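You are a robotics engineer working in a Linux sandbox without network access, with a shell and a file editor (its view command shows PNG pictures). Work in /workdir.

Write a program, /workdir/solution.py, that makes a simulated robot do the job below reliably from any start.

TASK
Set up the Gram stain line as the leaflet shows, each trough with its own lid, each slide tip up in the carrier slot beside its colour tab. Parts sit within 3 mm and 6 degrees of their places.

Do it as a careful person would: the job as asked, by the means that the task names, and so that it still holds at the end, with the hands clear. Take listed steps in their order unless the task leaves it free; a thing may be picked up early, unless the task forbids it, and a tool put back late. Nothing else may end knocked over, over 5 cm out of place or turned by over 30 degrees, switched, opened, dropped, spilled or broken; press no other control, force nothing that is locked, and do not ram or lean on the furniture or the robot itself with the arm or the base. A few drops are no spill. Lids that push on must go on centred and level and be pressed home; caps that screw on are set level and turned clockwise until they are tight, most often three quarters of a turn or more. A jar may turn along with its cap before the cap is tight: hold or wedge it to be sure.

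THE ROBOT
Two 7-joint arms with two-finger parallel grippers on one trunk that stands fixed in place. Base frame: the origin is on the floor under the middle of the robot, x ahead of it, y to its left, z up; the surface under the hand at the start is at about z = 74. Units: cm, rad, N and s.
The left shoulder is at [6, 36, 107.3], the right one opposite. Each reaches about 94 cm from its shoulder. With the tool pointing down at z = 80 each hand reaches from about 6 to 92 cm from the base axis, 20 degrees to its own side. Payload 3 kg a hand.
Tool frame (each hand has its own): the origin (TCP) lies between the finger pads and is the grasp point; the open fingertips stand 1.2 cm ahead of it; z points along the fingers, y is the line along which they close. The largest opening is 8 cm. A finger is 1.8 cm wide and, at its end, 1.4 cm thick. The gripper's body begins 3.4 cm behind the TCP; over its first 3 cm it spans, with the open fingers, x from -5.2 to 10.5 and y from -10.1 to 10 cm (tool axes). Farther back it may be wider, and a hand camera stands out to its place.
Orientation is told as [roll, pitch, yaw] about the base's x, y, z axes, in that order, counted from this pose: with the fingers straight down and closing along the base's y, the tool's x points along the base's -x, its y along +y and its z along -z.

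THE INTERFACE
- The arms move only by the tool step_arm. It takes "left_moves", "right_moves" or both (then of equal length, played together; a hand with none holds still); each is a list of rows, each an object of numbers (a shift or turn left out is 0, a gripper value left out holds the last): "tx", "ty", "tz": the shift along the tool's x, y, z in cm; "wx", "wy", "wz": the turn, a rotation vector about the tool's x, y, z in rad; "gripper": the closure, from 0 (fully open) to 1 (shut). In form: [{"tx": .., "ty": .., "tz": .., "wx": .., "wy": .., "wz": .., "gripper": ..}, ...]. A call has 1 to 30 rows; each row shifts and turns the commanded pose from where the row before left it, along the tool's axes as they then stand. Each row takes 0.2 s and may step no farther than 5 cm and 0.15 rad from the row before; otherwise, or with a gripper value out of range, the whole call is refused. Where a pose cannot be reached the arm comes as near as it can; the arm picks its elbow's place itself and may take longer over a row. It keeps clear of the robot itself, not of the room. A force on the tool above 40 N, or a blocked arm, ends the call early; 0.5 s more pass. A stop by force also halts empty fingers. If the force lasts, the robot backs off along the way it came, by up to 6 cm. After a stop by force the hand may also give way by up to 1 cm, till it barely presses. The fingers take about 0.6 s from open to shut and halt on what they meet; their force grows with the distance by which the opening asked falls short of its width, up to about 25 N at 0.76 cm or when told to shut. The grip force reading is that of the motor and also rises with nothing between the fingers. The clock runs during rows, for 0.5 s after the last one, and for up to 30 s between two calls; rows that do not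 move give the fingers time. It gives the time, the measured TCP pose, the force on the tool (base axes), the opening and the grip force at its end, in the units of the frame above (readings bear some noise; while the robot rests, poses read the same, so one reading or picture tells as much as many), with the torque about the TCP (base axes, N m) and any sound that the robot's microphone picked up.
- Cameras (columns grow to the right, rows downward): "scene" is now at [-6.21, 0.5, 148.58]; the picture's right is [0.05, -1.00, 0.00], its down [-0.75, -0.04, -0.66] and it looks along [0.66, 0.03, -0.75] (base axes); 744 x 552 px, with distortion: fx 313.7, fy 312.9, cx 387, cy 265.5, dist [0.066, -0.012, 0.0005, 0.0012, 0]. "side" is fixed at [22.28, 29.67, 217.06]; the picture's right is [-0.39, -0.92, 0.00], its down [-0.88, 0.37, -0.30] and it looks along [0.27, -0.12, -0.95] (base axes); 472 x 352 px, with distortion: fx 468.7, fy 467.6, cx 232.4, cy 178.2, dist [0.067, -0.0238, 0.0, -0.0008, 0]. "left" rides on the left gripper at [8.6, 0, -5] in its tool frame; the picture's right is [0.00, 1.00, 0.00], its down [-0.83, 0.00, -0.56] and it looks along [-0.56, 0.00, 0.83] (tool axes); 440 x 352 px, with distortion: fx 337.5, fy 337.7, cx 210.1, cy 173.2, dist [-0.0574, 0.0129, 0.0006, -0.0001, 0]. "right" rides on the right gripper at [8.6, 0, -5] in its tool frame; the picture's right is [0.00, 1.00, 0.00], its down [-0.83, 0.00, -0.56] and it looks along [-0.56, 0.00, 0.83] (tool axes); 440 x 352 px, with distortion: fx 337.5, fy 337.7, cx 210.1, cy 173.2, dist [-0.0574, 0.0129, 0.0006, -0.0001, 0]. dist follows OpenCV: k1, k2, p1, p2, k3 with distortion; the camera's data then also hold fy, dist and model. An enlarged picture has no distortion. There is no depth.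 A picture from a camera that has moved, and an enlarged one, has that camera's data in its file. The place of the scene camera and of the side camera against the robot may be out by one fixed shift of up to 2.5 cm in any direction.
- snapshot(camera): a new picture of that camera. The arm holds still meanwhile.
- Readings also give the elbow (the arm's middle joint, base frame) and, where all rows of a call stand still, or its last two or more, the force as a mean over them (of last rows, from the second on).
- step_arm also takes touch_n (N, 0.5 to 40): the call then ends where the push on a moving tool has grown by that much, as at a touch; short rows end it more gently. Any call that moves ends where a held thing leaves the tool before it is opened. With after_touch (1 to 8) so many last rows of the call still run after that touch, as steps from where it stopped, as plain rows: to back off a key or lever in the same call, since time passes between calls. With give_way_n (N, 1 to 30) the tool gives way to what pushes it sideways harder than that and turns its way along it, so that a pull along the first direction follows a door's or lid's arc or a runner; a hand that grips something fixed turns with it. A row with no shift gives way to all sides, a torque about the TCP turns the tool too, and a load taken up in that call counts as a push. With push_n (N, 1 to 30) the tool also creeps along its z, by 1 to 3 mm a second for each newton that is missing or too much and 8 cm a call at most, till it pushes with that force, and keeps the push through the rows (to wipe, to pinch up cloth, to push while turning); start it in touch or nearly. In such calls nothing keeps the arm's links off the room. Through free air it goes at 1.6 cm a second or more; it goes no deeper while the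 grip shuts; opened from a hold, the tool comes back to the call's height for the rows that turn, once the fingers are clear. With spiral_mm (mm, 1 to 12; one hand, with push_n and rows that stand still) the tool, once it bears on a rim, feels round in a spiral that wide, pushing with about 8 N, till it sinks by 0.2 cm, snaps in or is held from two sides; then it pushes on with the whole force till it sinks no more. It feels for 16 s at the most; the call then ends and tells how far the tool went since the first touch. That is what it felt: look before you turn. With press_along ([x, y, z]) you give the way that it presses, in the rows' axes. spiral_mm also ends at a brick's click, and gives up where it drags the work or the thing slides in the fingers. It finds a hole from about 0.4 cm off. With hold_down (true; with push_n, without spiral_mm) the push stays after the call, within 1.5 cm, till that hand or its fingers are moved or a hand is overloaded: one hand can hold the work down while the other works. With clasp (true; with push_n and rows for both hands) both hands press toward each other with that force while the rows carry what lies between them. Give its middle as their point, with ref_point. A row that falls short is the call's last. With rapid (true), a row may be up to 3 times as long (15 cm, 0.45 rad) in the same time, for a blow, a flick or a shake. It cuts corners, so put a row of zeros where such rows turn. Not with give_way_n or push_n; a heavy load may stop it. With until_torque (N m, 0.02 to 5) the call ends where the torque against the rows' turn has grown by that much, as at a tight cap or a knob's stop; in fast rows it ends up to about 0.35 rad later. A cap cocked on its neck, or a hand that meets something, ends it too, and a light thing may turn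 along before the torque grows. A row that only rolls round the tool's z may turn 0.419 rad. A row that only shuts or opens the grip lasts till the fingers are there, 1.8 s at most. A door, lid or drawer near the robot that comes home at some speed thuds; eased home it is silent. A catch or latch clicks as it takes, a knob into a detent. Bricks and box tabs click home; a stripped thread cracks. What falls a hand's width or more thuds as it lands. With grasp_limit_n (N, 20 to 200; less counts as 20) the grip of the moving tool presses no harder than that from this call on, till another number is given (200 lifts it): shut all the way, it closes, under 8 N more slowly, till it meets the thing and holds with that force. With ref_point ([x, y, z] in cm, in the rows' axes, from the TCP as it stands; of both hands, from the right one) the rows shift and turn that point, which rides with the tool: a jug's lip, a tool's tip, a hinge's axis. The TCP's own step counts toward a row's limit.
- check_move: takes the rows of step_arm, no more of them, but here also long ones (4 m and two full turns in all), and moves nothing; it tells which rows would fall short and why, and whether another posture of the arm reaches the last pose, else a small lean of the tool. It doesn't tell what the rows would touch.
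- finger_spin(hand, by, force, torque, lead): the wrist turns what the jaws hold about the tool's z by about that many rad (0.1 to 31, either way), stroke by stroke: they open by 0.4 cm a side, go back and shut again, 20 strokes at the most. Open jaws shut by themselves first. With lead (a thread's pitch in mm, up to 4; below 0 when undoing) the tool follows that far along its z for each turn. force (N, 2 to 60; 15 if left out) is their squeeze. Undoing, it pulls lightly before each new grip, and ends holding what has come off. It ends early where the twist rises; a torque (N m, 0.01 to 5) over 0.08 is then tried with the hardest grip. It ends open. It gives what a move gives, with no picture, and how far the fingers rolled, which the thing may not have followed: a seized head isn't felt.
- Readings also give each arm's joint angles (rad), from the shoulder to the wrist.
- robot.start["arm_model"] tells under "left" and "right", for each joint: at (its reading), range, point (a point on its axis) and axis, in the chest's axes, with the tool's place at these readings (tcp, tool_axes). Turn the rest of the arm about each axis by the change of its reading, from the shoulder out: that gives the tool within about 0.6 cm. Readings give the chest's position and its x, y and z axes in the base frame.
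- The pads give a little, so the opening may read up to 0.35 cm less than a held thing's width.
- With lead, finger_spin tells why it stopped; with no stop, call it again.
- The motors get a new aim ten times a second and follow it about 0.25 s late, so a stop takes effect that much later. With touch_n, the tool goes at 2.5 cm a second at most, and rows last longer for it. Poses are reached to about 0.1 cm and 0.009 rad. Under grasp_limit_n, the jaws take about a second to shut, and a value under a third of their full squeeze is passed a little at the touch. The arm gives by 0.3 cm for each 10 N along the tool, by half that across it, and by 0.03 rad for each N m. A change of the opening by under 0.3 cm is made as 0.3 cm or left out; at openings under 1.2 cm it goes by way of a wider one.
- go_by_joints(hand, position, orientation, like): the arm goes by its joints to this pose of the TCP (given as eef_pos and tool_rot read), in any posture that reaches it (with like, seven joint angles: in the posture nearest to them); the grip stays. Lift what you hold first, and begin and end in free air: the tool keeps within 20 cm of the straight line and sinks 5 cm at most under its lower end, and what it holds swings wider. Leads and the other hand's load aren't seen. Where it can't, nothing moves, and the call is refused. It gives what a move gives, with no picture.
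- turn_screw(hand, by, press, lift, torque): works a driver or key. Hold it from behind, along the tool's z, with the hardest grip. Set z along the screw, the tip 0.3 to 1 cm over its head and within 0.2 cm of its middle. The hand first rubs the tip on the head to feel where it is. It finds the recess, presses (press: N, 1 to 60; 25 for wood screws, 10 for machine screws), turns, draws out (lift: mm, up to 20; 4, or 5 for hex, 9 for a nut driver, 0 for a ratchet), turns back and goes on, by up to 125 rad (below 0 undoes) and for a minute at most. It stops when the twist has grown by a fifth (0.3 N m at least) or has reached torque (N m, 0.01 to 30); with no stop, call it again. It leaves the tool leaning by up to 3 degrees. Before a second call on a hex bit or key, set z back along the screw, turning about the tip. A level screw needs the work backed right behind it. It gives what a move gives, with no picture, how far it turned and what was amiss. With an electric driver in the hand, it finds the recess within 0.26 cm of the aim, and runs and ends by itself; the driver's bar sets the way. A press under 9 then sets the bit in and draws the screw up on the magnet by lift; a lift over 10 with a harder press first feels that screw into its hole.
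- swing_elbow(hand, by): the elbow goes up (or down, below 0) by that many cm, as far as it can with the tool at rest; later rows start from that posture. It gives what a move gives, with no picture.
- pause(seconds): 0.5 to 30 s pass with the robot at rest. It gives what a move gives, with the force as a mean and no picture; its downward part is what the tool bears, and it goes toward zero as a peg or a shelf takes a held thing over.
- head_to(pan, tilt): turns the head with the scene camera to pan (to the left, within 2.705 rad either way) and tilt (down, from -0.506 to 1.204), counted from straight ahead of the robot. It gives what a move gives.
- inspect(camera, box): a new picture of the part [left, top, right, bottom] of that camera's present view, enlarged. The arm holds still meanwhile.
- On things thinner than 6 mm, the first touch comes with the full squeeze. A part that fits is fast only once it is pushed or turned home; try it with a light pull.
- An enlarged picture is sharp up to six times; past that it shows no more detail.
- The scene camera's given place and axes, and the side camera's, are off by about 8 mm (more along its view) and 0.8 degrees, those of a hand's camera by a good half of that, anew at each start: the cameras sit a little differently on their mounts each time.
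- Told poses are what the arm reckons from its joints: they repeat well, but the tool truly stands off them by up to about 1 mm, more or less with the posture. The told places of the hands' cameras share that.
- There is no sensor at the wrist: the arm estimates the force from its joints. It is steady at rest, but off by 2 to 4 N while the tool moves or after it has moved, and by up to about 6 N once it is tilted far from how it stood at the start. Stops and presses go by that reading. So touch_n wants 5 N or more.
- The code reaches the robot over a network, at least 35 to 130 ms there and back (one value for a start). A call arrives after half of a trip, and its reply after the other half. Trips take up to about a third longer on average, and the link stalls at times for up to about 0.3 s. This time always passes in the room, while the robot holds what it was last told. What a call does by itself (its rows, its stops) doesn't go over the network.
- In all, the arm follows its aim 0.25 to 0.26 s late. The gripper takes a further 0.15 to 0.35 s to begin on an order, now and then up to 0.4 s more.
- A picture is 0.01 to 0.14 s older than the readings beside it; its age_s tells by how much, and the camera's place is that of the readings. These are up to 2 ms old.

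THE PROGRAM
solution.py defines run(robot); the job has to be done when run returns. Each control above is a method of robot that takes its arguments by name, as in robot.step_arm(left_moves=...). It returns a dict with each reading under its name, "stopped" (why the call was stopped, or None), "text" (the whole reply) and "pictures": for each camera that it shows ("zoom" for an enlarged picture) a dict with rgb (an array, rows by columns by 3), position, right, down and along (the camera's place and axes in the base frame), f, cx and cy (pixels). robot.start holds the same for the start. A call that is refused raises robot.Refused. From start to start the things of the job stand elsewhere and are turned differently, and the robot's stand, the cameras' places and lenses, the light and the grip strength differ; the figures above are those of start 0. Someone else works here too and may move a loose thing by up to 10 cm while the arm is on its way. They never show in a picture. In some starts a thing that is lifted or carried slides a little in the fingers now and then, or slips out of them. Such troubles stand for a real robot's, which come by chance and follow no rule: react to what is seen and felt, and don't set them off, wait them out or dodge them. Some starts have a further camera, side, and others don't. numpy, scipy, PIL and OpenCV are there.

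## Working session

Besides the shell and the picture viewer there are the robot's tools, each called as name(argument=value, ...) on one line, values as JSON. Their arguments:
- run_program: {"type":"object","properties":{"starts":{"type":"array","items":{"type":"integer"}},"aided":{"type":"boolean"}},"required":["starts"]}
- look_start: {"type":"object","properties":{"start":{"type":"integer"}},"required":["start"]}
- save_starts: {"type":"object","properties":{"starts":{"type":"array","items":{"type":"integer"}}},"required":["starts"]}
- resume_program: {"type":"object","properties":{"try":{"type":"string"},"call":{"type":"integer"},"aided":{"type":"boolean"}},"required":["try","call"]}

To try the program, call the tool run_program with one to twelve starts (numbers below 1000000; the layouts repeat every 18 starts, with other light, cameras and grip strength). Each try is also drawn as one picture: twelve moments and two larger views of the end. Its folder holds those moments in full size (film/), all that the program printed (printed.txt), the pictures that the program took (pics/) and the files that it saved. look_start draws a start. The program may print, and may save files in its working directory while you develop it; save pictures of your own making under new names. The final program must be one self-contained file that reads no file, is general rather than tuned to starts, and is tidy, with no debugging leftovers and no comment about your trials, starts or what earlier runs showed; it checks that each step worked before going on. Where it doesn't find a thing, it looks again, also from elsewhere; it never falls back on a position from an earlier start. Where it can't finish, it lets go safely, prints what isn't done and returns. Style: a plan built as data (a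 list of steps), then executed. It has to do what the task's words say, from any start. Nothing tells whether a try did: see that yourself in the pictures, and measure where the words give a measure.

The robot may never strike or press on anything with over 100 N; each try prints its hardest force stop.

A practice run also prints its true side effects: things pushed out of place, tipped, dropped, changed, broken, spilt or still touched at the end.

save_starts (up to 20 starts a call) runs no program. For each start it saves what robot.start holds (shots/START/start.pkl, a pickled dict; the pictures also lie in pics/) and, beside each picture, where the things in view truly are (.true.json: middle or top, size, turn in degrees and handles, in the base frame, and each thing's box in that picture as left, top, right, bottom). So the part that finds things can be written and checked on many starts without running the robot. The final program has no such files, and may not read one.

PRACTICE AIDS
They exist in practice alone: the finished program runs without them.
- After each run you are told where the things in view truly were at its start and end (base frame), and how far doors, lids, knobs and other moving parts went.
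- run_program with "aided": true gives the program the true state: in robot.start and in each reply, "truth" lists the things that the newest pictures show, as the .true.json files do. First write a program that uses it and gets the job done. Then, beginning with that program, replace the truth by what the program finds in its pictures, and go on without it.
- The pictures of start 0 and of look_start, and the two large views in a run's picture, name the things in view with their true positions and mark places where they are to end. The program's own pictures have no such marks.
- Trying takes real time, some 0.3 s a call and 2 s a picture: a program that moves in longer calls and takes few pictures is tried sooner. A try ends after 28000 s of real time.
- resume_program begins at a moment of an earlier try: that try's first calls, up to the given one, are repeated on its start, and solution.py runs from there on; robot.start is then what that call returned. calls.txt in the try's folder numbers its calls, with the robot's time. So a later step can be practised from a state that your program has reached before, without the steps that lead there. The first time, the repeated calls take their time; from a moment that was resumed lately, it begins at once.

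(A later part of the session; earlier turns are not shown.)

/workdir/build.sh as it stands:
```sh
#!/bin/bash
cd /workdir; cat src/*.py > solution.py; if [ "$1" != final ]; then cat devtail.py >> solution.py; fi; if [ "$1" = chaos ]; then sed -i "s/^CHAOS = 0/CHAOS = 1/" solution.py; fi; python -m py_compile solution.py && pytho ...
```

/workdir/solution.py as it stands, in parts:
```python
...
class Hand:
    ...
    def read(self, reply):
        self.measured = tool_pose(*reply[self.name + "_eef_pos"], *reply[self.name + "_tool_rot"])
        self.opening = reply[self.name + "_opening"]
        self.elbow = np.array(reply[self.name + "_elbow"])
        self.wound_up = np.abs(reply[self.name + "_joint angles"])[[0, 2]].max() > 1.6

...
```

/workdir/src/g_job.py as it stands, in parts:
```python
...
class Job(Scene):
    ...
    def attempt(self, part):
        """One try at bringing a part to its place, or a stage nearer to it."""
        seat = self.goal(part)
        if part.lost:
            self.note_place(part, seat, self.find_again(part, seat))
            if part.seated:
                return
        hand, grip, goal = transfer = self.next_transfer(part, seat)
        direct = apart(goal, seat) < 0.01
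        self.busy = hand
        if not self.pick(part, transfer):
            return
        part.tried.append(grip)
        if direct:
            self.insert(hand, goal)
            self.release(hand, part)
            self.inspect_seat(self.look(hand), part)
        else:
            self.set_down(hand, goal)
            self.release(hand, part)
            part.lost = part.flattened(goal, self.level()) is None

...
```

```bash
cd /workdir && python - <<'E'
def sub(f,a,b):
    s=open(f).read(); assert s.count(a)==1,(f,a,s.count(a)); open(f,'w').write(s.replace(a,b))
sub('src/g_job.py',"        if part.lost:\n            self.note_place","        if part.lost or part.place is None:\n            self.note_place")
E
./build.sh final; awk 'length>120' solution.py | wc -l; grep -nE "open\(|pickle|truth|_S\[" solution.py; wc -l solution.py; rm -rf tmp/src_v5; mkdir tmp/src_v5; cp src/*.py tmp/src_v5/; md5sum solution.py
```

```text
0
1617 solution.py
c1cd533b90317e3dadda655e258e888c  solution.py
```

run_program(starts=[62,63,64,65,66,67,68,69,70,71,72,73])

```text
start 62: the program ran to its end; ended at 624 s after 355 calls; force stops 0; side effects: none; picture: runs/024_start62/film.png
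truly, at the start (base frame, cm): purple stain trough middle [50.5, -41.2, 77.0], turned -45.0 degrees; purple trough lid middle [58.2, 39.2, 75.3], turned 50.0 degrees; brown stain trough middle [28.6, 28.8, 77.0], turned 32.0 degrees; brown trough lid middle [37.1, -41.1, 75.3], turned -5.0 degrees; white stain trough middle [47.4, -28.8, 77.0], turned -98.0 degrees; white trough lid middle [48.8, 27.9, 75.3], turned -105.0 degrees; red stain trough middle [30.6, 39.7, 77.0], turned -80.0 degrees; red trough lid middle [27.8, -28.9, 75.3], turned 124.0 degrees; drip pan middle [25.7, -1.2, 75.1], turned -51.0 degrees; slide carrier middle [27.1, -13.8, 75.7], turned 10.0 degrees; green-tipped slide middle [52.5, -3.8, 78.6], turned -90.0 degrees; pink-tipped slide middle [52.5, 13.0, 78.6], turned -90.0 degrees; blue-tipped slide middle [52.6, -15.0, 78.6], turned -90.0 degrees; yellow-tipped slide middle [52.3, 1.8, 78.6], turned -90.0 degrees; orange-tipped slide middle [52.5, 7.4, 78.6], turned -90.0 degrees; white-tipped slide middle [52.3, -9.4, 78.6], turned -90.0 degrees
truly, at the end (base frame, cm): purple stain trough middle [40.2, 15.3, 77.5], turned -90.0 degrees; purple trough lid middle [40.2, 15.3, 81.1], turned 90.0 degrees; brown stain trough middle [40.2, 7.8, 77.5], turned 90.0 degrees; brown trough lid middle [40.2, 7.7, 81.1], turned -90.0 degrees; white stain trough middle [40.2, 0.2, 77.5], turned -90.0 degrees; white trough lid middle [40.2, 0.2, 81.1], turned -90.0 degrees; red stain trough middle [40.2, -7.4, 77.5], turned -90.0 degrees; red trough lid middle [40.2, -7.4, 81.1], turned 90.0 degrees; drip pan middle [40.2, -15.0, 75.6], turned -90.0 degrees; slide carrier middle [40.1, -15.1, 76.6], turned 90.0 degrees; green-tipped slide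 middle [36.4, -15.1, 79.1], turned -90.0 degrees; pink-tipped slide middle [37.8, -15.1, 79.1], turned -90.0 degrees; blue-tipped slide middle [39.3, -15.1, 79.1], turned -90.0 degrees; yellow-tipped slide middle [40.8, -15.1, 79.1], turned -90.0 degrees; orange-tipped slide middle [42.3, -15.0, 79.1], turned -90.0 degrees; white-tipped slide middle [43.8, -15.0, 79.1], turned -90.0 degrees
The stain line is set up.

start 63: the program ran to its end; ended at 553 s after 315 calls; force stops 0; side effects: none; picture: runs/024_start63/film.png
truly, at the start (base frame, cm): purple stain trough middle [68.6, -29.0, 77.0], turned -65.0 degrees; purple trough lid middle [60.0, 49.5, 75.3], turned -80.0 degrees; brown stain trough middle [47.6, 34.9, 77.0], turned -91.0 degrees; brown trough lid middle [51.3, -25.6, 75.3], turned 50.0 degrees; white stain trough middle [71.1, -16.3, 77.0], turned -20.0 degrees; white trough lid middle [75.2, 34.6, 75.3], turned -84.0 degrees; red stain trough middle [47.0, 46.1, 77.0], turned -30.0 degrees; red trough lid middle [50.8, -15.9, 75.3], turned 95.0 degrees; drip pan middle [46.0, 22.5, 75.1], turned -121.0 degrees; slide carrier middle [48.2, -0.3, 75.7], turned -17.0 degrees; green-tipped slide middle [72.5, 6.2, 78.6], turned -90.0 degrees; pink-tipped slide middle [72.5, 23.0, 78.6], turned -90.0 degrees; blue-tipped slide middle [72.5, -5.0, 78.6], turned -90.0 degrees; yellow-tipped slide middle [72.2, 11.8, 78.6], turned -90.0 degrees; orange-tipped slide middle [72.5, 17.4, 78.6], turned -90.0 degrees; white-tipped slide middle [72.3, 0.6, 78.6], turned -90.0 degrees
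truly, at the end (base frame, cm): purple stain trough middle [60.1, 25.3, 77.5], turned -90.0 degrees; purple trough lid middle [60.2, 25.3, 81.1], turned -90.0 degrees; brown stain trough middle [60.2, 17.8, 77.5], turned -90.0 degrees; brown trough lid middle [60.2, 17.8, 81.1], turned 90.0 degrees; white stain trough middle [60.2, 10.1, 77.5], turned -90.0 degrees; white trough lid middle [60.2, 10.1, 81.1], turned -89.0 degrees; red stain trough middle [60.2, 2.5, 77.5], turned -90.0 degrees; red trough lid middle [60.2, 2.5, 81.1], turned 90.0 degrees; drip pan middle [60.2, -5.0, 75.6], turned -90.0 degrees; slide carrier middle [60.2, -5.2, 76.6], turned -91.0 degrees; green-tipped slide middle [56.4, -5.2, 79.1], turned -90.0 degrees; pink-tipped slide middle [57.9, -5.1, 79.1], turned -90.0 degrees; blue-tipped slide middle [59.4, -5.2, 79.1], turned -91.0 degrees; yellow-tipped slide middle [60.9, -5.2, 79.1], turned -91.0 degrees; orange-tipped slide middle [62.4, -5.2, 79.1], turned -90.0 degrees; white-tipped slide middle [63.9, -5.3, 79.1], turned -91.0 degrees
The stain line is set up.

start 64: the program ran to its end; ended at 589 s after 338 calls; force stops 0; side effects: none; picture: runs/024_start64/film.png
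truly, at the start (base frame, cm): purple stain trough middle [61.0, -47.0, 77.0], turned -117.0 degrees; purple trough lid middle [67.9, 34.7, 75.3], turned 155.0 degrees; brown stain trough middle [50.5, 22.9, 77.0], turned -89.0 degrees; brown trough lid middle [49.4, -45.1, 75.3], turned 167.0 degrees; white stain trough middle [70.7, -33.3, 77.0], turned 12.0 degrees; white trough lid middle [78.2, 16.6, 75.3], turned -94.0 degrees; red stain trough middle [54.1, 41.2, 77.0], turned -138.0 degrees; red trough lid middle [49.7, -28.8, 75.3], turned 47.0 degrees; drip pan middle [47.5, 4.0, 75.1], turned -18.0 degrees; slide carrier middle [47.7, -15.2, 75.7], turned -177.0 degrees; green-tipped slide middle [72.6, -8.8, 78.6], turned -90.0 degrees; pink-tipped slide middle [72.5, 8.0, 78.6], turned -90.0 degrees; blue-tipped slide middle [72.6, -20.0, 78.6], turned -90.0 degrees; yellow-tipped slide middle [72.3, -3.2, 78.6], turned -90.0 degrees; orange-tipped slide middle [72.5, 2.4, 78.6], turned -90.0 degrees; white-tipped slide middle [72.3, -14.4, 78.6], turned -90.0 degrees
truly, at the end (base frame, cm): purple stain trough middle [60.2, 10.3, 77.5], turned -90.0 degrees; purple trough lid middle [60.2, 10.3, 81.1], turned -90.0 degrees; brown stain trough middle [60.2, 2.8, 77.5], turned -90.0 degrees; brown trough lid middle [60.2, 2.7, 81.1], turned 90.0 degrees; white stain trough middle [60.2, -4.9, 77.5], turned -90.0 degrees; white trough lid middle [60.1, -4.9, 81.1], turned -90.0 degrees; red stain trough middle [60.2, -12.5, 77.5], turned -90.0 degrees; red trough lid middle [60.1, -12.5, 81.1], turned 90.0 degrees; drip pan middle [60.2, -20.1, 75.6], turned -90.0 degrees; slide carrier middle [60.2, -20.1, 76.6], turned 90.0 degrees; green-tipped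 slide middle [56.5, -20.1, 79.1], turned -90.0 degrees; pink-tipped slide middle [57.9, -20.1, 79.1], turned -89.0 degrees; blue-tipped slide middle [59.4, -20.1, 79.1], turned -90.0 degrees; yellow-tipped slide middle [60.9, -20.1, 79.1], turned -90.0 degrees; orange-tipped slide middle [62.4, -20.1, 79.1], turned -90.0 degrees; white-tipped slide middle [63.9, -20.1, 79.1], turned -90.0 degrees
brown lid: the fingers did not close on it
The stain line is set up.

start 65: the program ran to its end; ended at 582 s after 316 calls; force stops 0; side effects: none; picture: runs/024_start65/film.png
truly, at the start (base frame, cm): purple stain trough middle [70.9, -35.1, 77.0], turned 98.0 degrees; purple trough lid middle [79.9, 32.5, 75.3], turned -50.0 degrees; brown stain trough middle [52.0, 26.5, 77.0], turned -89.0 degrees; brown trough lid middle [54.0, -36.2, 75.3], turned -55.0 degrees; white stain trough middle [69.5, -25.5, 77.0], turned 121.0 degrees; white trough lid middle [65.7, 27.3, 75.3], turned -109.0 degrees; red stain trough middle [52.2, 37.2, 77.0], turned 45.0 degrees; red trough lid middle [48.3, -24.0, 75.3], turned -106.0 degrees; drip pan middle [46.0, 15.8, 75.1], turned 163.0 degrees; slide carrier middle [45.9, -4.4, 75.7], turned 163.0 degrees; green-tipped slide middle [72.5, -3.8, 78.6], turned -90.0 degrees; pink-tipped slide middle [72.5, 13.0, 78.6], turned -90.0 degrees; blue-tipped slide middle [72.6, -15.0, 78.6], turned -90.0 degrees; yellow-tipped slide middle [72.3, 1.8, 78.6], turned -90.0 degrees; orange-tipped slide middle [72.5, 7.4, 78.6], turned -90.0 degrees; white-tipped slide middle [72.3, -9.4, 78.6], turned -90.0 degrees
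truly, at the end (base frame, cm): purple stain trough middle [60.2, 15.4, 77.5], turned 90.0 degrees; purple trough lid middle [60.2, 15.3, 81.1], turned -90.0 degrees; brown stain trough middle [60.2, 7.7, 77.5], turned -90.0 degrees; brown trough lid middle [60.3, 7.8, 81.1], turned -90.0 degrees; white stain trough middle [60.3, 0.2, 77.5], turned 90.0 degrees; white trough lid middle [60.3, 0.2, 81.1], turned -90.0 degrees; red stain trough middle [60.2, -7.5, 77.5], turned 90.0 degrees; red trough lid middle [60.2, -7.5, 81.1], turned -90.0 degrees; drip pan middle [60.2, -15.0, 75.6], turned 90.0 degrees; slide carrier middle [60.2, -15.0, 76.6], turned 90.0 degrees; green-tipped slide middle [56.5, -15.0, 79.1], turned -88.0 degrees; pink-tipped slide middle [57.9, -15.0, 79.1], turned -90.0 degrees; blue-tipped slide middle [59.5, -15.0, 79.1], turned -90.0 degrees; yellow-tipped slide middle [60.9, -15.0, 79.1], turned -89.0 degrees; orange-tipped slide middle [62.4, -15.0, 79.1], turned -90.0 degrees; white-tipped slide middle [63.9, -15.0, 79.1], turned -90.0 degrees
The stain line is set up.

start 66: the program ran to its end; ended at 549 s after 310 calls; force stops 0; side effects: none; picture: runs/024_start66/film.png
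truly, at the start (base frame, cm): purple stain trough middle [68.6, -50.7, 77.0], turned 3.0 degrees; purple trough lid middle [78.1, 32.1, 75.3], turned 60.0 degrees; brown stain trough middle [49.7, 19.3, 77.0], turned 98.0 degrees; brown trough lid middle [51.5, -52.2, 75.3], turned -140.0 degrees; white stain trough middle [65.6, -34.7, 77.0], turned 38.0 degrees; white trough lid middle [69.3, 17.9, 75.3], turned 60.0 degrees; red stain trough middle [52.3, 36.5, 77.0], turned 158.0 degrees; red trough lid middle [52.2, -33.1, 75.3], turned 81.0 degrees; drip pan middle [47.8, 1.1, 75.1], turned 165.0 degrees; slide carrier middle [44.2, -13.5, 75.7], turned 0.0 degrees; green-tipped slide middle [72.5, -8.8, 78.6], turned -90.0 degrees; pink-tipped slide middle [72.5, 8.0, 78.6], turned -90.0 degrees; blue-tipped slide middle [72.5, -20.0, 78.6], turned -90.0 degrees; yellow-tipped slide middle [72.3, -3.2, 78.6], turned -90.0 degrees; orange-tipped slide middle [72.5, 2.4, 78.6], turned -90.0 degrees; white-tipped slide middle [72.3, -14.4, 78.6], turned -90.0 degrees
truly, at the end (base frame, cm): purple stain trough middle [60.2, 10.3, 77.5], turned -90.0 degrees; purple trough lid middle [60.2, 10.3, 81.1], turned 90.0 degrees; brown stain trough middle [60.2, 2.7, 77.5], turned 90.0 degrees; brown trough lid middle [60.2, 2.8, 81.1], turned -90.0 degrees; white stain trough middle [60.2, -4.9, 77.5], turned -90.0 degrees; white trough lid middle [60.2, -4.9, 81.1], turned 90.0 degrees; red stain trough middle [60.2, -12.5, 77.5], turned -90.0 degrees; red trough lid middle [60.2, -12.5, 81.1], turned 90.0 degrees; drip pan middle [60.1, -20.0, 75.6], turned 90.0 degrees; slide carrier middle [60.1, -20.1, 76.6], turned -90.0 degrees; green-tipped slide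 middle [56.4, -20.2, 79.1], turned -90.0 degrees; pink-tipped slide middle [57.9, -20.1, 79.1], turned -90.0 degrees; blue-tipped slide middle [59.4, -20.1, 79.1], turned -90.0 degrees; yellow-tipped slide middle [60.8, -20.1, 79.1], turned -90.0 degrees; orange-tipped slide middle [62.4, -20.1, 79.1], turned -90.0 degrees; white-tipped slide middle [63.8, -20.0, 79.1], turned -90.0 degrees
The stain line is set up.

start 67: the program ran to its end; ended at 594 s after 338 calls; force stops 0; side effects: none; picture: runs/024_start67/film.png
truly, at the start (base frame, cm): purple stain trough middle [77.4, -46.1, 77.0], turned 130.0 degrees; purple trough lid middle [77.0, 30.7, 75.3], turned -158.0 degrees; brown stain trough middle [53.2, 23.5, 77.0], turned 114.0 degrees; brown trough lid middle [63.5, -39.0, 75.3], turned -172.0 degrees; white stain trough middle [76.2, -31.6, 77.0], turned -30.0 degrees; white trough lid middle [76.2, 19.1, 75.3], turned 73.0 degrees; red stain trough middle [56.2, 40.2, 77.0], turned -106.0 degrees; red trough lid middle [50.8, -28.5, 75.3], turned -131.0 degrees; drip pan middle [50.6, 10.5, 75.1], turned 82.0 degrees; slide carrier middle [50.9, -5.1, 75.7], turned 159.0 degrees; green-tipped slide middle [77.6, -8.8, 78.6], turned -90.0 degrees; pink-tipped slide middle [77.5, 8.0, 78.6], turned -90.0 degrees; blue-tipped slide middle [77.6, -20.0, 78.6], turned -90.0 degrees; yellow-tipped slide middle [77.3, -3.2, 78.6], turned -90.0 degrees; orange-tipped slide middle [77.5, 2.4, 78.6], turned -90.0 degrees; white-tipped slide middle [77.3, -14.4, 78.6], turned -90.0 degrees
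truly, at the end (base frame, cm): purple stain trough middle [65.2, 10.3, 77.5], turned 90.0 degrees; purple trough lid middle [65.2, 10.3, 81.1], turned -90.0 degrees; brown stain trough middle [65.2, 2.8, 77.5], turned 90.0 degrees; brown trough lid middle [65.2, 2.8, 81.1], turned 90.0 degrees; white stain trough middle [65.3, -4.8, 77.5], turned -90.0 degrees; white trough lid middle [65.2, -4.8, 81.1], turned 90.0 degrees; red stain trough middle [65.2, -12.5, 77.5], turned -90.0 degrees; red trough lid middle [65.2, -12.5, 81.1], turned -90.0 degrees; drip pan middle [65.2, -20.1, 75.6], turned 90.0 degrees; slide carrier middle [65.2, -20.1, 76.6], turned 90.0 degrees; green-tipped slide middle [61.5, -20.1, 79.1], turned -90.0 degrees; pink-tipped slide middle [63.0, -20.1, 79.1], turned -90.0 degrees; blue-tipped slide middle [64.5, -20.0, 79.1], turned -89.0 degrees; yellow-tipped slide middle [65.9, -20.1, 79.1], turned -90.0 degrees; orange-tipped slide middle [67.5, -20.1, 79.1], turned -90.0 degrees; white-tipped slide middle [69.0, -20.1, 79.1], turned -90.0 degrees
white lid: it is not where it was
The stain line is set up.

start 68: the program ran to its end; ended at 620 s after 337 calls; force stops 0; side effects: none; picture: runs/024_start68/film.png
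truly, at the start (base frame, cm): purple stain trough middle [67.8, -34.9, 77.0], turned -55.0 degrees; purple trough lid middle [72.6, 51.6, 75.3], turned 76.0 degrees; brown stain trough middle [51.0, 35.3, 77.0], turned -101.0 degrees; brown trough lid middle [52.0, -28.9, 75.3], turned -79.0 degrees; white stain trough middle [66.6, -17.2, 77.0], turned -80.0 degrees; white trough lid middle [66.5, 36.4, 75.3], turned 73.0 degrees; red stain trough middle [53.5, 50.7, 77.0], turned -96.0 degrees; red trough lid middle [45.6, -16.3, 75.3], turned 169.0 degrees; drip pan middle [45.9, 23.1, 75.1], turned -174.0 degrees; slide carrier middle [45.9, 2.5, 75.7], turned -60.0 degrees; green-tipped slide middle [72.5, 6.2, 78.6], turned -90.0 degrees; pink-tipped slide middle [72.5, 23.0, 78.6], turned -90.0 degrees; blue-tipped slide middle [72.5, -5.0, 78.6], turned -90.0 degrees; yellow-tipped slide middle [72.2, 11.8, 78.6], turned -90.0 degrees; orange-tipped slide middle [72.5, 17.4, 78.6], turned -90.0 degrees; white-tipped slide middle [72.3, 0.6, 78.6], turned -90.0 degrees
truly, at the end (base frame, cm): purple stain trough middle [60.1, 25.3, 77.5], turned -90.0 degrees; purple trough lid middle [60.2, 25.3, 81.1], turned 91.0 degrees; brown stain trough middle [60.2, 17.7, 77.5], turned -89.0 degrees; brown trough lid middle [60.1, 17.8, 81.1], turned -89.0 degrees; white stain trough middle [60.3, 10.1, 77.5], turned -90.0 degrees; white trough lid middle [60.3, 10.1, 81.1], turned 90.0 degrees; red stain trough middle [60.2, 2.5, 77.5], turned -90.0 degrees; red trough lid middle [60.2, 2.5, 81.1], turned 90.0 degrees; drip pan middle [60.2, -5.0, 75.6], turned 90.0 degrees; slide carrier middle [60.1, -5.0, 76.6], turned -90.0 degrees; green-tipped slide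 middle [56.4, -5.0, 79.1], turned -90.0 degrees; pink-tipped slide middle [57.8, -5.1, 79.1], turned -90.0 degrees; blue-tipped slide middle [59.3, -5.1, 79.1], turned -90.0 degrees; yellow-tipped slide middle [60.9, -5.0, 79.1], turned -90.0 degrees; orange-tipped slide middle [62.3, -5.1, 79.1], turned -90.0 degrees; white-tipped slide middle [63.9, -5.1, 79.1], turned -90.0 degrees
purple trough: it is not where it was
The stain line is set up.

start 69: the program ran to its end; ended at 593 s after 319 calls; force stops 0; side effects: none; picture: runs/024_start69/film.png
truly, at the start (base frame, cm): purple stain trough middle [59.4, -36.3, 77.0], turned -103.0 degrees; purple trough lid middle [52.9, 47.0, 75.3], turned -38.0 degrees; brown stain trough middle [42.5, 36.1, 77.0], turned -79.0 degrees; brown trough lid middle [43.9, -42.0, 75.3], turned -122.0 degrees; white stain trough middle [56.7, -26.6, 77.0], turned -67.0 degrees; white trough lid middle [57.6, 34.1, 75.3], turned -117.0 degrees; red stain trough middle [39.8, 48.2, 77.0], turned -32.0 degrees; red trough lid middle [40.0, -24.6, 75.3], turned 18.0 degrees; drip pan middle [36.3, 16.2, 75.1], turned -21.0 degrees; slide carrier middle [38.0, -9.0, 75.7], turned 24.0 degrees; green-tipped slide middle [62.5, 1.2, 78.6], turned -90.0 degrees; pink-tipped slide middle [62.5, 18.0, 78.6], turned -90.0 degrees; blue-tipped slide middle [62.6, -10.0, 78.6], turned -90.0 degrees; yellow-tipped slide middle [62.2, 6.8, 78.6], turned -90.0 degrees; orange-tipped slide middle [62.5, 12.4, 78.6], turned -90.0 degrees; white-tipped slide middle [62.3, -4.4, 78.6], turned -90.0 degrees
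truly, at the end (base frame, cm): purple stain trough middle [50.2, 20.4, 77.5], turned -90.0 degrees; purple trough lid middle [50.1, 20.3, 81.1], turned -90.0 degrees; brown stain trough middle [50.2, 12.7, 77.5], turned -90.0 degrees; brown trough lid middle [50.1, 12.7, 81.1], turned -90.0 degrees; white stain trough middle [50.1, 5.2, 77.5], turned -90.0 degrees; white trough lid middle [50.1, 5.2, 81.1], turned -90.0 degrees; red stain trough middle [50.1, -2.5, 77.5], turned -90.0 degrees; red trough lid middle [50.1, -2.5, 81.1], turned -90.0 degrees; drip pan middle [50.2, -10.1, 75.6], turned -90.0 degrees; slide carrier middle [50.1, -10.1, 76.6], turned 91.0 degrees; green-tipped slide middle [46.4, -10.1, 79.1], turned -89.0 degrees; pink-tipped slide middle [47.9, -10.1, 79.1], turned -89.0 degrees; blue-tipped slide middle [49.3, -10.0, 79.1], turned -90.0 degrees; yellow-tipped slide middle [50.8, -10.0, 79.1], turned -89.0 degrees; orange-tipped slide middle [52.3, -10.0, 79.1], turned -89.0 degrees; white-tipped slide middle [53.8, -10.1, 79.1], turned -89.0 degrees
The stain line is set up.

start 70: the program ran to its end; ended at 549 s after 315 calls; force stops 0; side effects: none; picture: runs/024_start70/film.png
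truly, at the start (base frame, cm): purple stain trough middle [65.3, -50.8, 77.0], turned 109.0 degrees; purple trough lid middle [62.8, 36.1, 75.3], turned -34.0 degrees; brown stain trough middle [42.4, 20.5, 77.0], turned 156.0 degrees; brown trough lid middle [45.0, -51.4, 75.3], turned -67.0 degrees; white stain trough middle [59.0, -37.6, 77.0], turned 166.0 degrees; white trough lid middle [60.4, 21.6, 75.3], turned 90.0 degrees; red stain trough middle [44.6, 36.1, 77.0], turned 67.0 degrees; red trough lid middle [45.1, -33.7, 75.3], turned -96.0 degrees; drip pan middle [40.7, 5.9, 75.1], turned 10.0 degrees; slide carrier middle [42.7, -17.0, 75.7], turned 1.0 degrees; green-tipped slide middle [67.6, -8.8, 78.6], turned -90.0 degrees; pink-tipped slide middle [67.5, 8.0, 78.6], turned -90.0 degrees; blue-tipped slide middle [67.6, -20.0, 78.6], turned -90.0 degrees; yellow-tipped slide middle [67.3, -3.2, 78.6], turned -90.0 degrees; orange-tipped slide middle [67.5, 2.4, 78.6], turned -90.0 degrees; white-tipped slide middle [67.3, -14.4, 78.6], turned -90.0 degrees
truly, at the end (base frame, cm): purple stain trough middle [55.2, 10.3, 77.5], turned 90.0 degrees; purple trough lid middle [55.1, 10.3, 81.1], turned 90.0 degrees; brown stain trough middle [55.2, 2.7, 77.5], turned 90.0 degrees; brown trough lid middle [55.2, 2.7, 81.1], turned -90.0 degrees; white stain trough middle [55.3, -4.8, 77.5], turned 90.0 degrees; white trough lid middle [55.2, -4.8, 81.1], turned 90.0 degrees; red stain trough middle [55.2, -12.5, 77.5], turned 90.0 degrees; red trough lid middle [55.2, -12.5, 81.1], turned -90.0 degrees; drip pan middle [55.2, -20.0, 75.6], turned 90.0 degrees; slide carrier middle [55.2, -20.0, 76.6], turned -90.0 degrees; green-tipped slide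 middle [51.4, -20.0, 79.1], turned -90.0 degrees; pink-tipped slide middle [53.0, -20.0, 79.1], turned -89.0 degrees; blue-tipped slide middle [54.5, -20.0, 79.1], turned -90.0 degrees; yellow-tipped slide middle [55.9, -20.0, 79.1], turned -90.0 degrees; orange-tipped slide middle [57.4, -20.0, 79.1], turned -90.0 degrees; white-tipped slide middle [59.0, -20.0, 79.1], turned -89.0 degrees
The stain line is set up.

start 71: the program ran to its end; ended at 546 s after 315 calls; force stops 0; side effects: none; picture: runs/024_start71/film.png
truly, at the start (base frame, cm): purple stain trough middle [59.6, -43.0, 77.0], turned -170.0 degrees; purple trough lid middle [72.3, 43.6, 75.3], turned 118.0 degrees; brown stain trough middle [49.8, 30.3, 77.0], turned -122.0 degrees; brown trough lid middle [48.4, -34.0, 75.3], turned -107.0 degrees; white stain trough middle [66.2, -25.1, 77.0], turned -120.0 degrees; white trough lid middle [74.8, 31.4, 75.3], turned -94.0 degrees; red stain trough middle [54.1, 45.7, 77.0], turned 144.0 degrees; red trough lid middle [48.8, -21.0, 75.3], turned -76.0 degrees; drip pan middle [45.9, 16.6, 75.1], turned -75.0 degrees; slide carrier middle [45.1, -3.6, 75.7], turned -11.0 degrees; green-tipped slide middle [72.5, 1.2, 78.6], turned -90.0 degrees; pink-tipped slide middle [72.5, 18.0, 78.6], turned -90.0 degrees; blue-tipped slide middle [72.6, -10.0, 78.6], turned -90.0 degrees; yellow-tipped slide middle [72.2, 6.8, 78.6], turned -90.0 degrees; orange-tipped slide middle [72.5, 12.4, 78.6], turned -90.0 degrees; white-tipped slide middle [72.3, -4.4, 78.6], turned -90.0 degrees
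truly, at the end (base frame, cm): purple stain trough middle [60.2, 20.3, 77.5], turned 90.0 degrees; purple trough lid middle [60.2, 20.3, 81.1], turned 90.0 degrees; brown stain trough middle [60.2, 12.7, 77.5], turned -90.0 degrees; brown trough lid middle [60.2, 12.7, 81.1], turned -90.0 degrees; white stain trough middle [60.3, 5.1, 77.5], turned -90.0 degrees; white trough lid middle [60.2, 5.2, 81.1], turned -90.0 degrees; red stain trough middle [60.2, -2.5, 77.5], turned 90.0 degrees; red trough lid middle [60.3, -2.5, 81.1], turned -90.0 degrees; drip pan middle [60.2, -10.1, 75.6], turned -90.0 degrees; slide carrier middle [60.2, -10.1, 76.6], turned -90.0 degrees; green-tipped slide middle [56.5, -10.1, 79.1], turned -90.0 degrees; pink-tipped slide middle [58.0, -10.2, 79.1], turned -90.0 degrees; blue-tipped slide middle [59.5, -10.1, 79.1], turned -90.0 degrees; yellow-tipped slide middle [60.9, -10.1, 79.1], turned -90.0 degrees; orange-tipped slide middle [62.4, -10.2, 79.1], turned -90.0 degrees; white-tipped slide middle [63.9, -10.2, 79.1], turned -90.0 degrees
The stain line is set up.

start 72: the program ran to its end; ended at 745 s after 397 calls; force stops 0; side effects: none; picture: runs/024_start72/film.png
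truly, at the start (base frame, cm): purple stain trough middle [70.2, -30.5, 77.0], turned 160.0 degrees; purple trough lid middle [74.0, 47.6, 75.3], turned -179.0 degrees; brown stain trough middle [47.3, 33.7, 77.0], turned -166.0 degrees; brown trough lid middle [52.3, -38.5, 75.3], turned 76.0 degrees; white stain trough middle [72.2, -17.1, 77.0], turned -51.0 degrees; white trough lid middle [59.9, 39.0, 75.3], turned 178.0 degrees; red stain trough middle [54.3, 52.5, 77.0], turned 35.0 degrees; red trough lid middle [50.9, -17.0, 75.3], turned 80.0 degrees; drip pan middle [45.9, 21.6, 75.1], turned -75.0 degrees; slide carrier middle [45.6, 10.3, 75.7], turned -177.0 degrees; green-tipped slide middle [72.5, 6.2, 78.6], turned -90.0 degrees; pink-tipped slide middle [72.5, 23.0, 78.6], turned -90.0 degrees; blue-tipped slide middle [72.5, -5.0, 78.6], turned -90.0 degrees; yellow-tipped slide middle [72.2, 11.8, 78.6], turned -90.0 degrees; orange-tipped slide middle [72.5, 17.4, 78.6], turned -90.0 degrees; white-tipped slide middle [72.3, 0.6, 78.6], turned -90.0 degrees
truly, at the end (base frame, cm): purple stain trough middle [60.1, 25.4, 77.5], turned 90.0 degrees; purple trough lid middle [60.2, 25.3, 81.1], turned -90.0 degrees; brown stain trough middle [60.1, 17.7, 77.5], turned -90.0 degrees; brown trough lid middle [60.1, 17.7, 81.1], turned 90.0 degrees; white stain trough middle [60.2, 10.1, 77.5], turned -90.0 degrees; white trough lid middle [60.2, 10.2, 81.1], turned -90.0 degrees; red stain trough middle [60.2, 2.5, 77.5], turned 90.0 degrees; red trough lid middle [60.2, 2.4, 81.1], turned 90.0 degrees; drip pan middle [60.2, -5.1, 75.6], turned -90.0 degrees; slide carrier middle [60.1, -5.0, 76.6], turned 90.0 degrees; green-tipped slide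 middle [56.4, -5.0, 79.1], turned -90.0 degrees; pink-tipped slide middle [57.8, -5.1, 79.1], turned -90.0 degrees; blue-tipped slide middle [59.3, -5.0, 79.1], turned -90.0 degrees; yellow-tipped slide middle [60.8, -5.0, 79.1], turned -90.0 degrees; orange-tipped slide middle [62.3, -5.0, 79.1], turned -91.0 degrees; white-tipped slide middle [63.8, -5.0, 79.1], turned -91.0 degrees
brown trough: it slipped out of the left hand
red trough: it is not where it was
brown lid: it slipped out of the right hand
The stain line is set up.

start 73: the program ran to its end; ended at 528 s after 307 calls; force stops 0; side effects: none; picture: runs/024_start73/film.png
truly, at the start (base frame, cm): purple stain trough middle [61.9, -39.5, 77.0], turned 87.0 degrees; purple trough lid middle [70.8, 36.0, 75.3], turned -86.0 degrees; brown stain trough middle [54.0, 20.4, 77.0], turned -74.0 degrees; brown trough lid middle [58.9, -55.7, 75.3], turned -89.0 degrees; white stain trough middle [76.2, -34.1, 77.0], turned -142.0 degrees; white trough lid middle [76.1, 21.7, 75.3], turned 66.0 degrees; red stain trough middle [52.1, 32.8, 77.0], turned -88.0 degrees; red trough lid middle [52.7, -31.7, 75.3], turned 92.0 degrees; drip pan middle [52.4, 2.0, 75.1], turned 165.0 degrees; slide carrier middle [51.1, -15.9, 75.7], turned 16.0 degrees; green-tipped slide middle [77.6, -8.8, 78.6], turned -90.0 degrees; pink-tipped slide middle [77.5, 8.0, 78.6], turned -90.0 degrees; blue-tipped slide middle [77.6, -20.0, 78.6], turned -90.0 degrees; yellow-tipped slide middle [77.3, -3.2, 78.6], turned -90.0 degrees; orange-tipped slide middle [77.5, 2.4, 78.6], turned -90.0 degrees; white-tipped slide middle [77.3, -14.4, 78.6], turned -90.0 degrees
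truly, at the end (base frame, cm): purple stain trough middle [65.3, 10.4, 77.5], turned 90.0 degrees; purple trough lid middle [65.3, 10.3, 81.1], turned -90.0 degrees; brown stain trough middle [65.2, 2.8, 77.5], turned -90.0 degrees; brown trough lid middle [65.3, 2.8, 81.1], turned -90.0 degrees; white stain trough middle [65.3, -4.8, 77.5], turned 90.0 degrees; white trough lid middle [65.3, -4.8, 81.1], turned 90.0 degrees; red stain trough middle [65.1, -12.5, 77.5], turned -90.0 degrees; red trough lid middle [65.2, -12.4, 81.1], turned 90.0 degrees; drip pan middle [65.2, -20.1, 75.6], turned -90.0 degrees; slide carrier middle [65.1, -20.1, 76.6], turned -90.0 degrees; green-tipped slide middle [61.4, -20.1, 79.1], turned -90.0 degrees; pink-tipped slide middle [62.8, -20.0, 79.1], turned -90.0 degrees; blue-tipped slide middle [64.3, -20.0, 79.1], turned -90.0 degrees; yellow-tipped slide middle [65.8, -20.1, 79.1], turned -90.0 degrees; orange-tipped slide middle [67.3, -20.1, 79.1], turned -90.0 degrees; white-tipped slide middle [68.8, -20.1, 79.1], turned -89.0 degrees
The stain line is set up.
```

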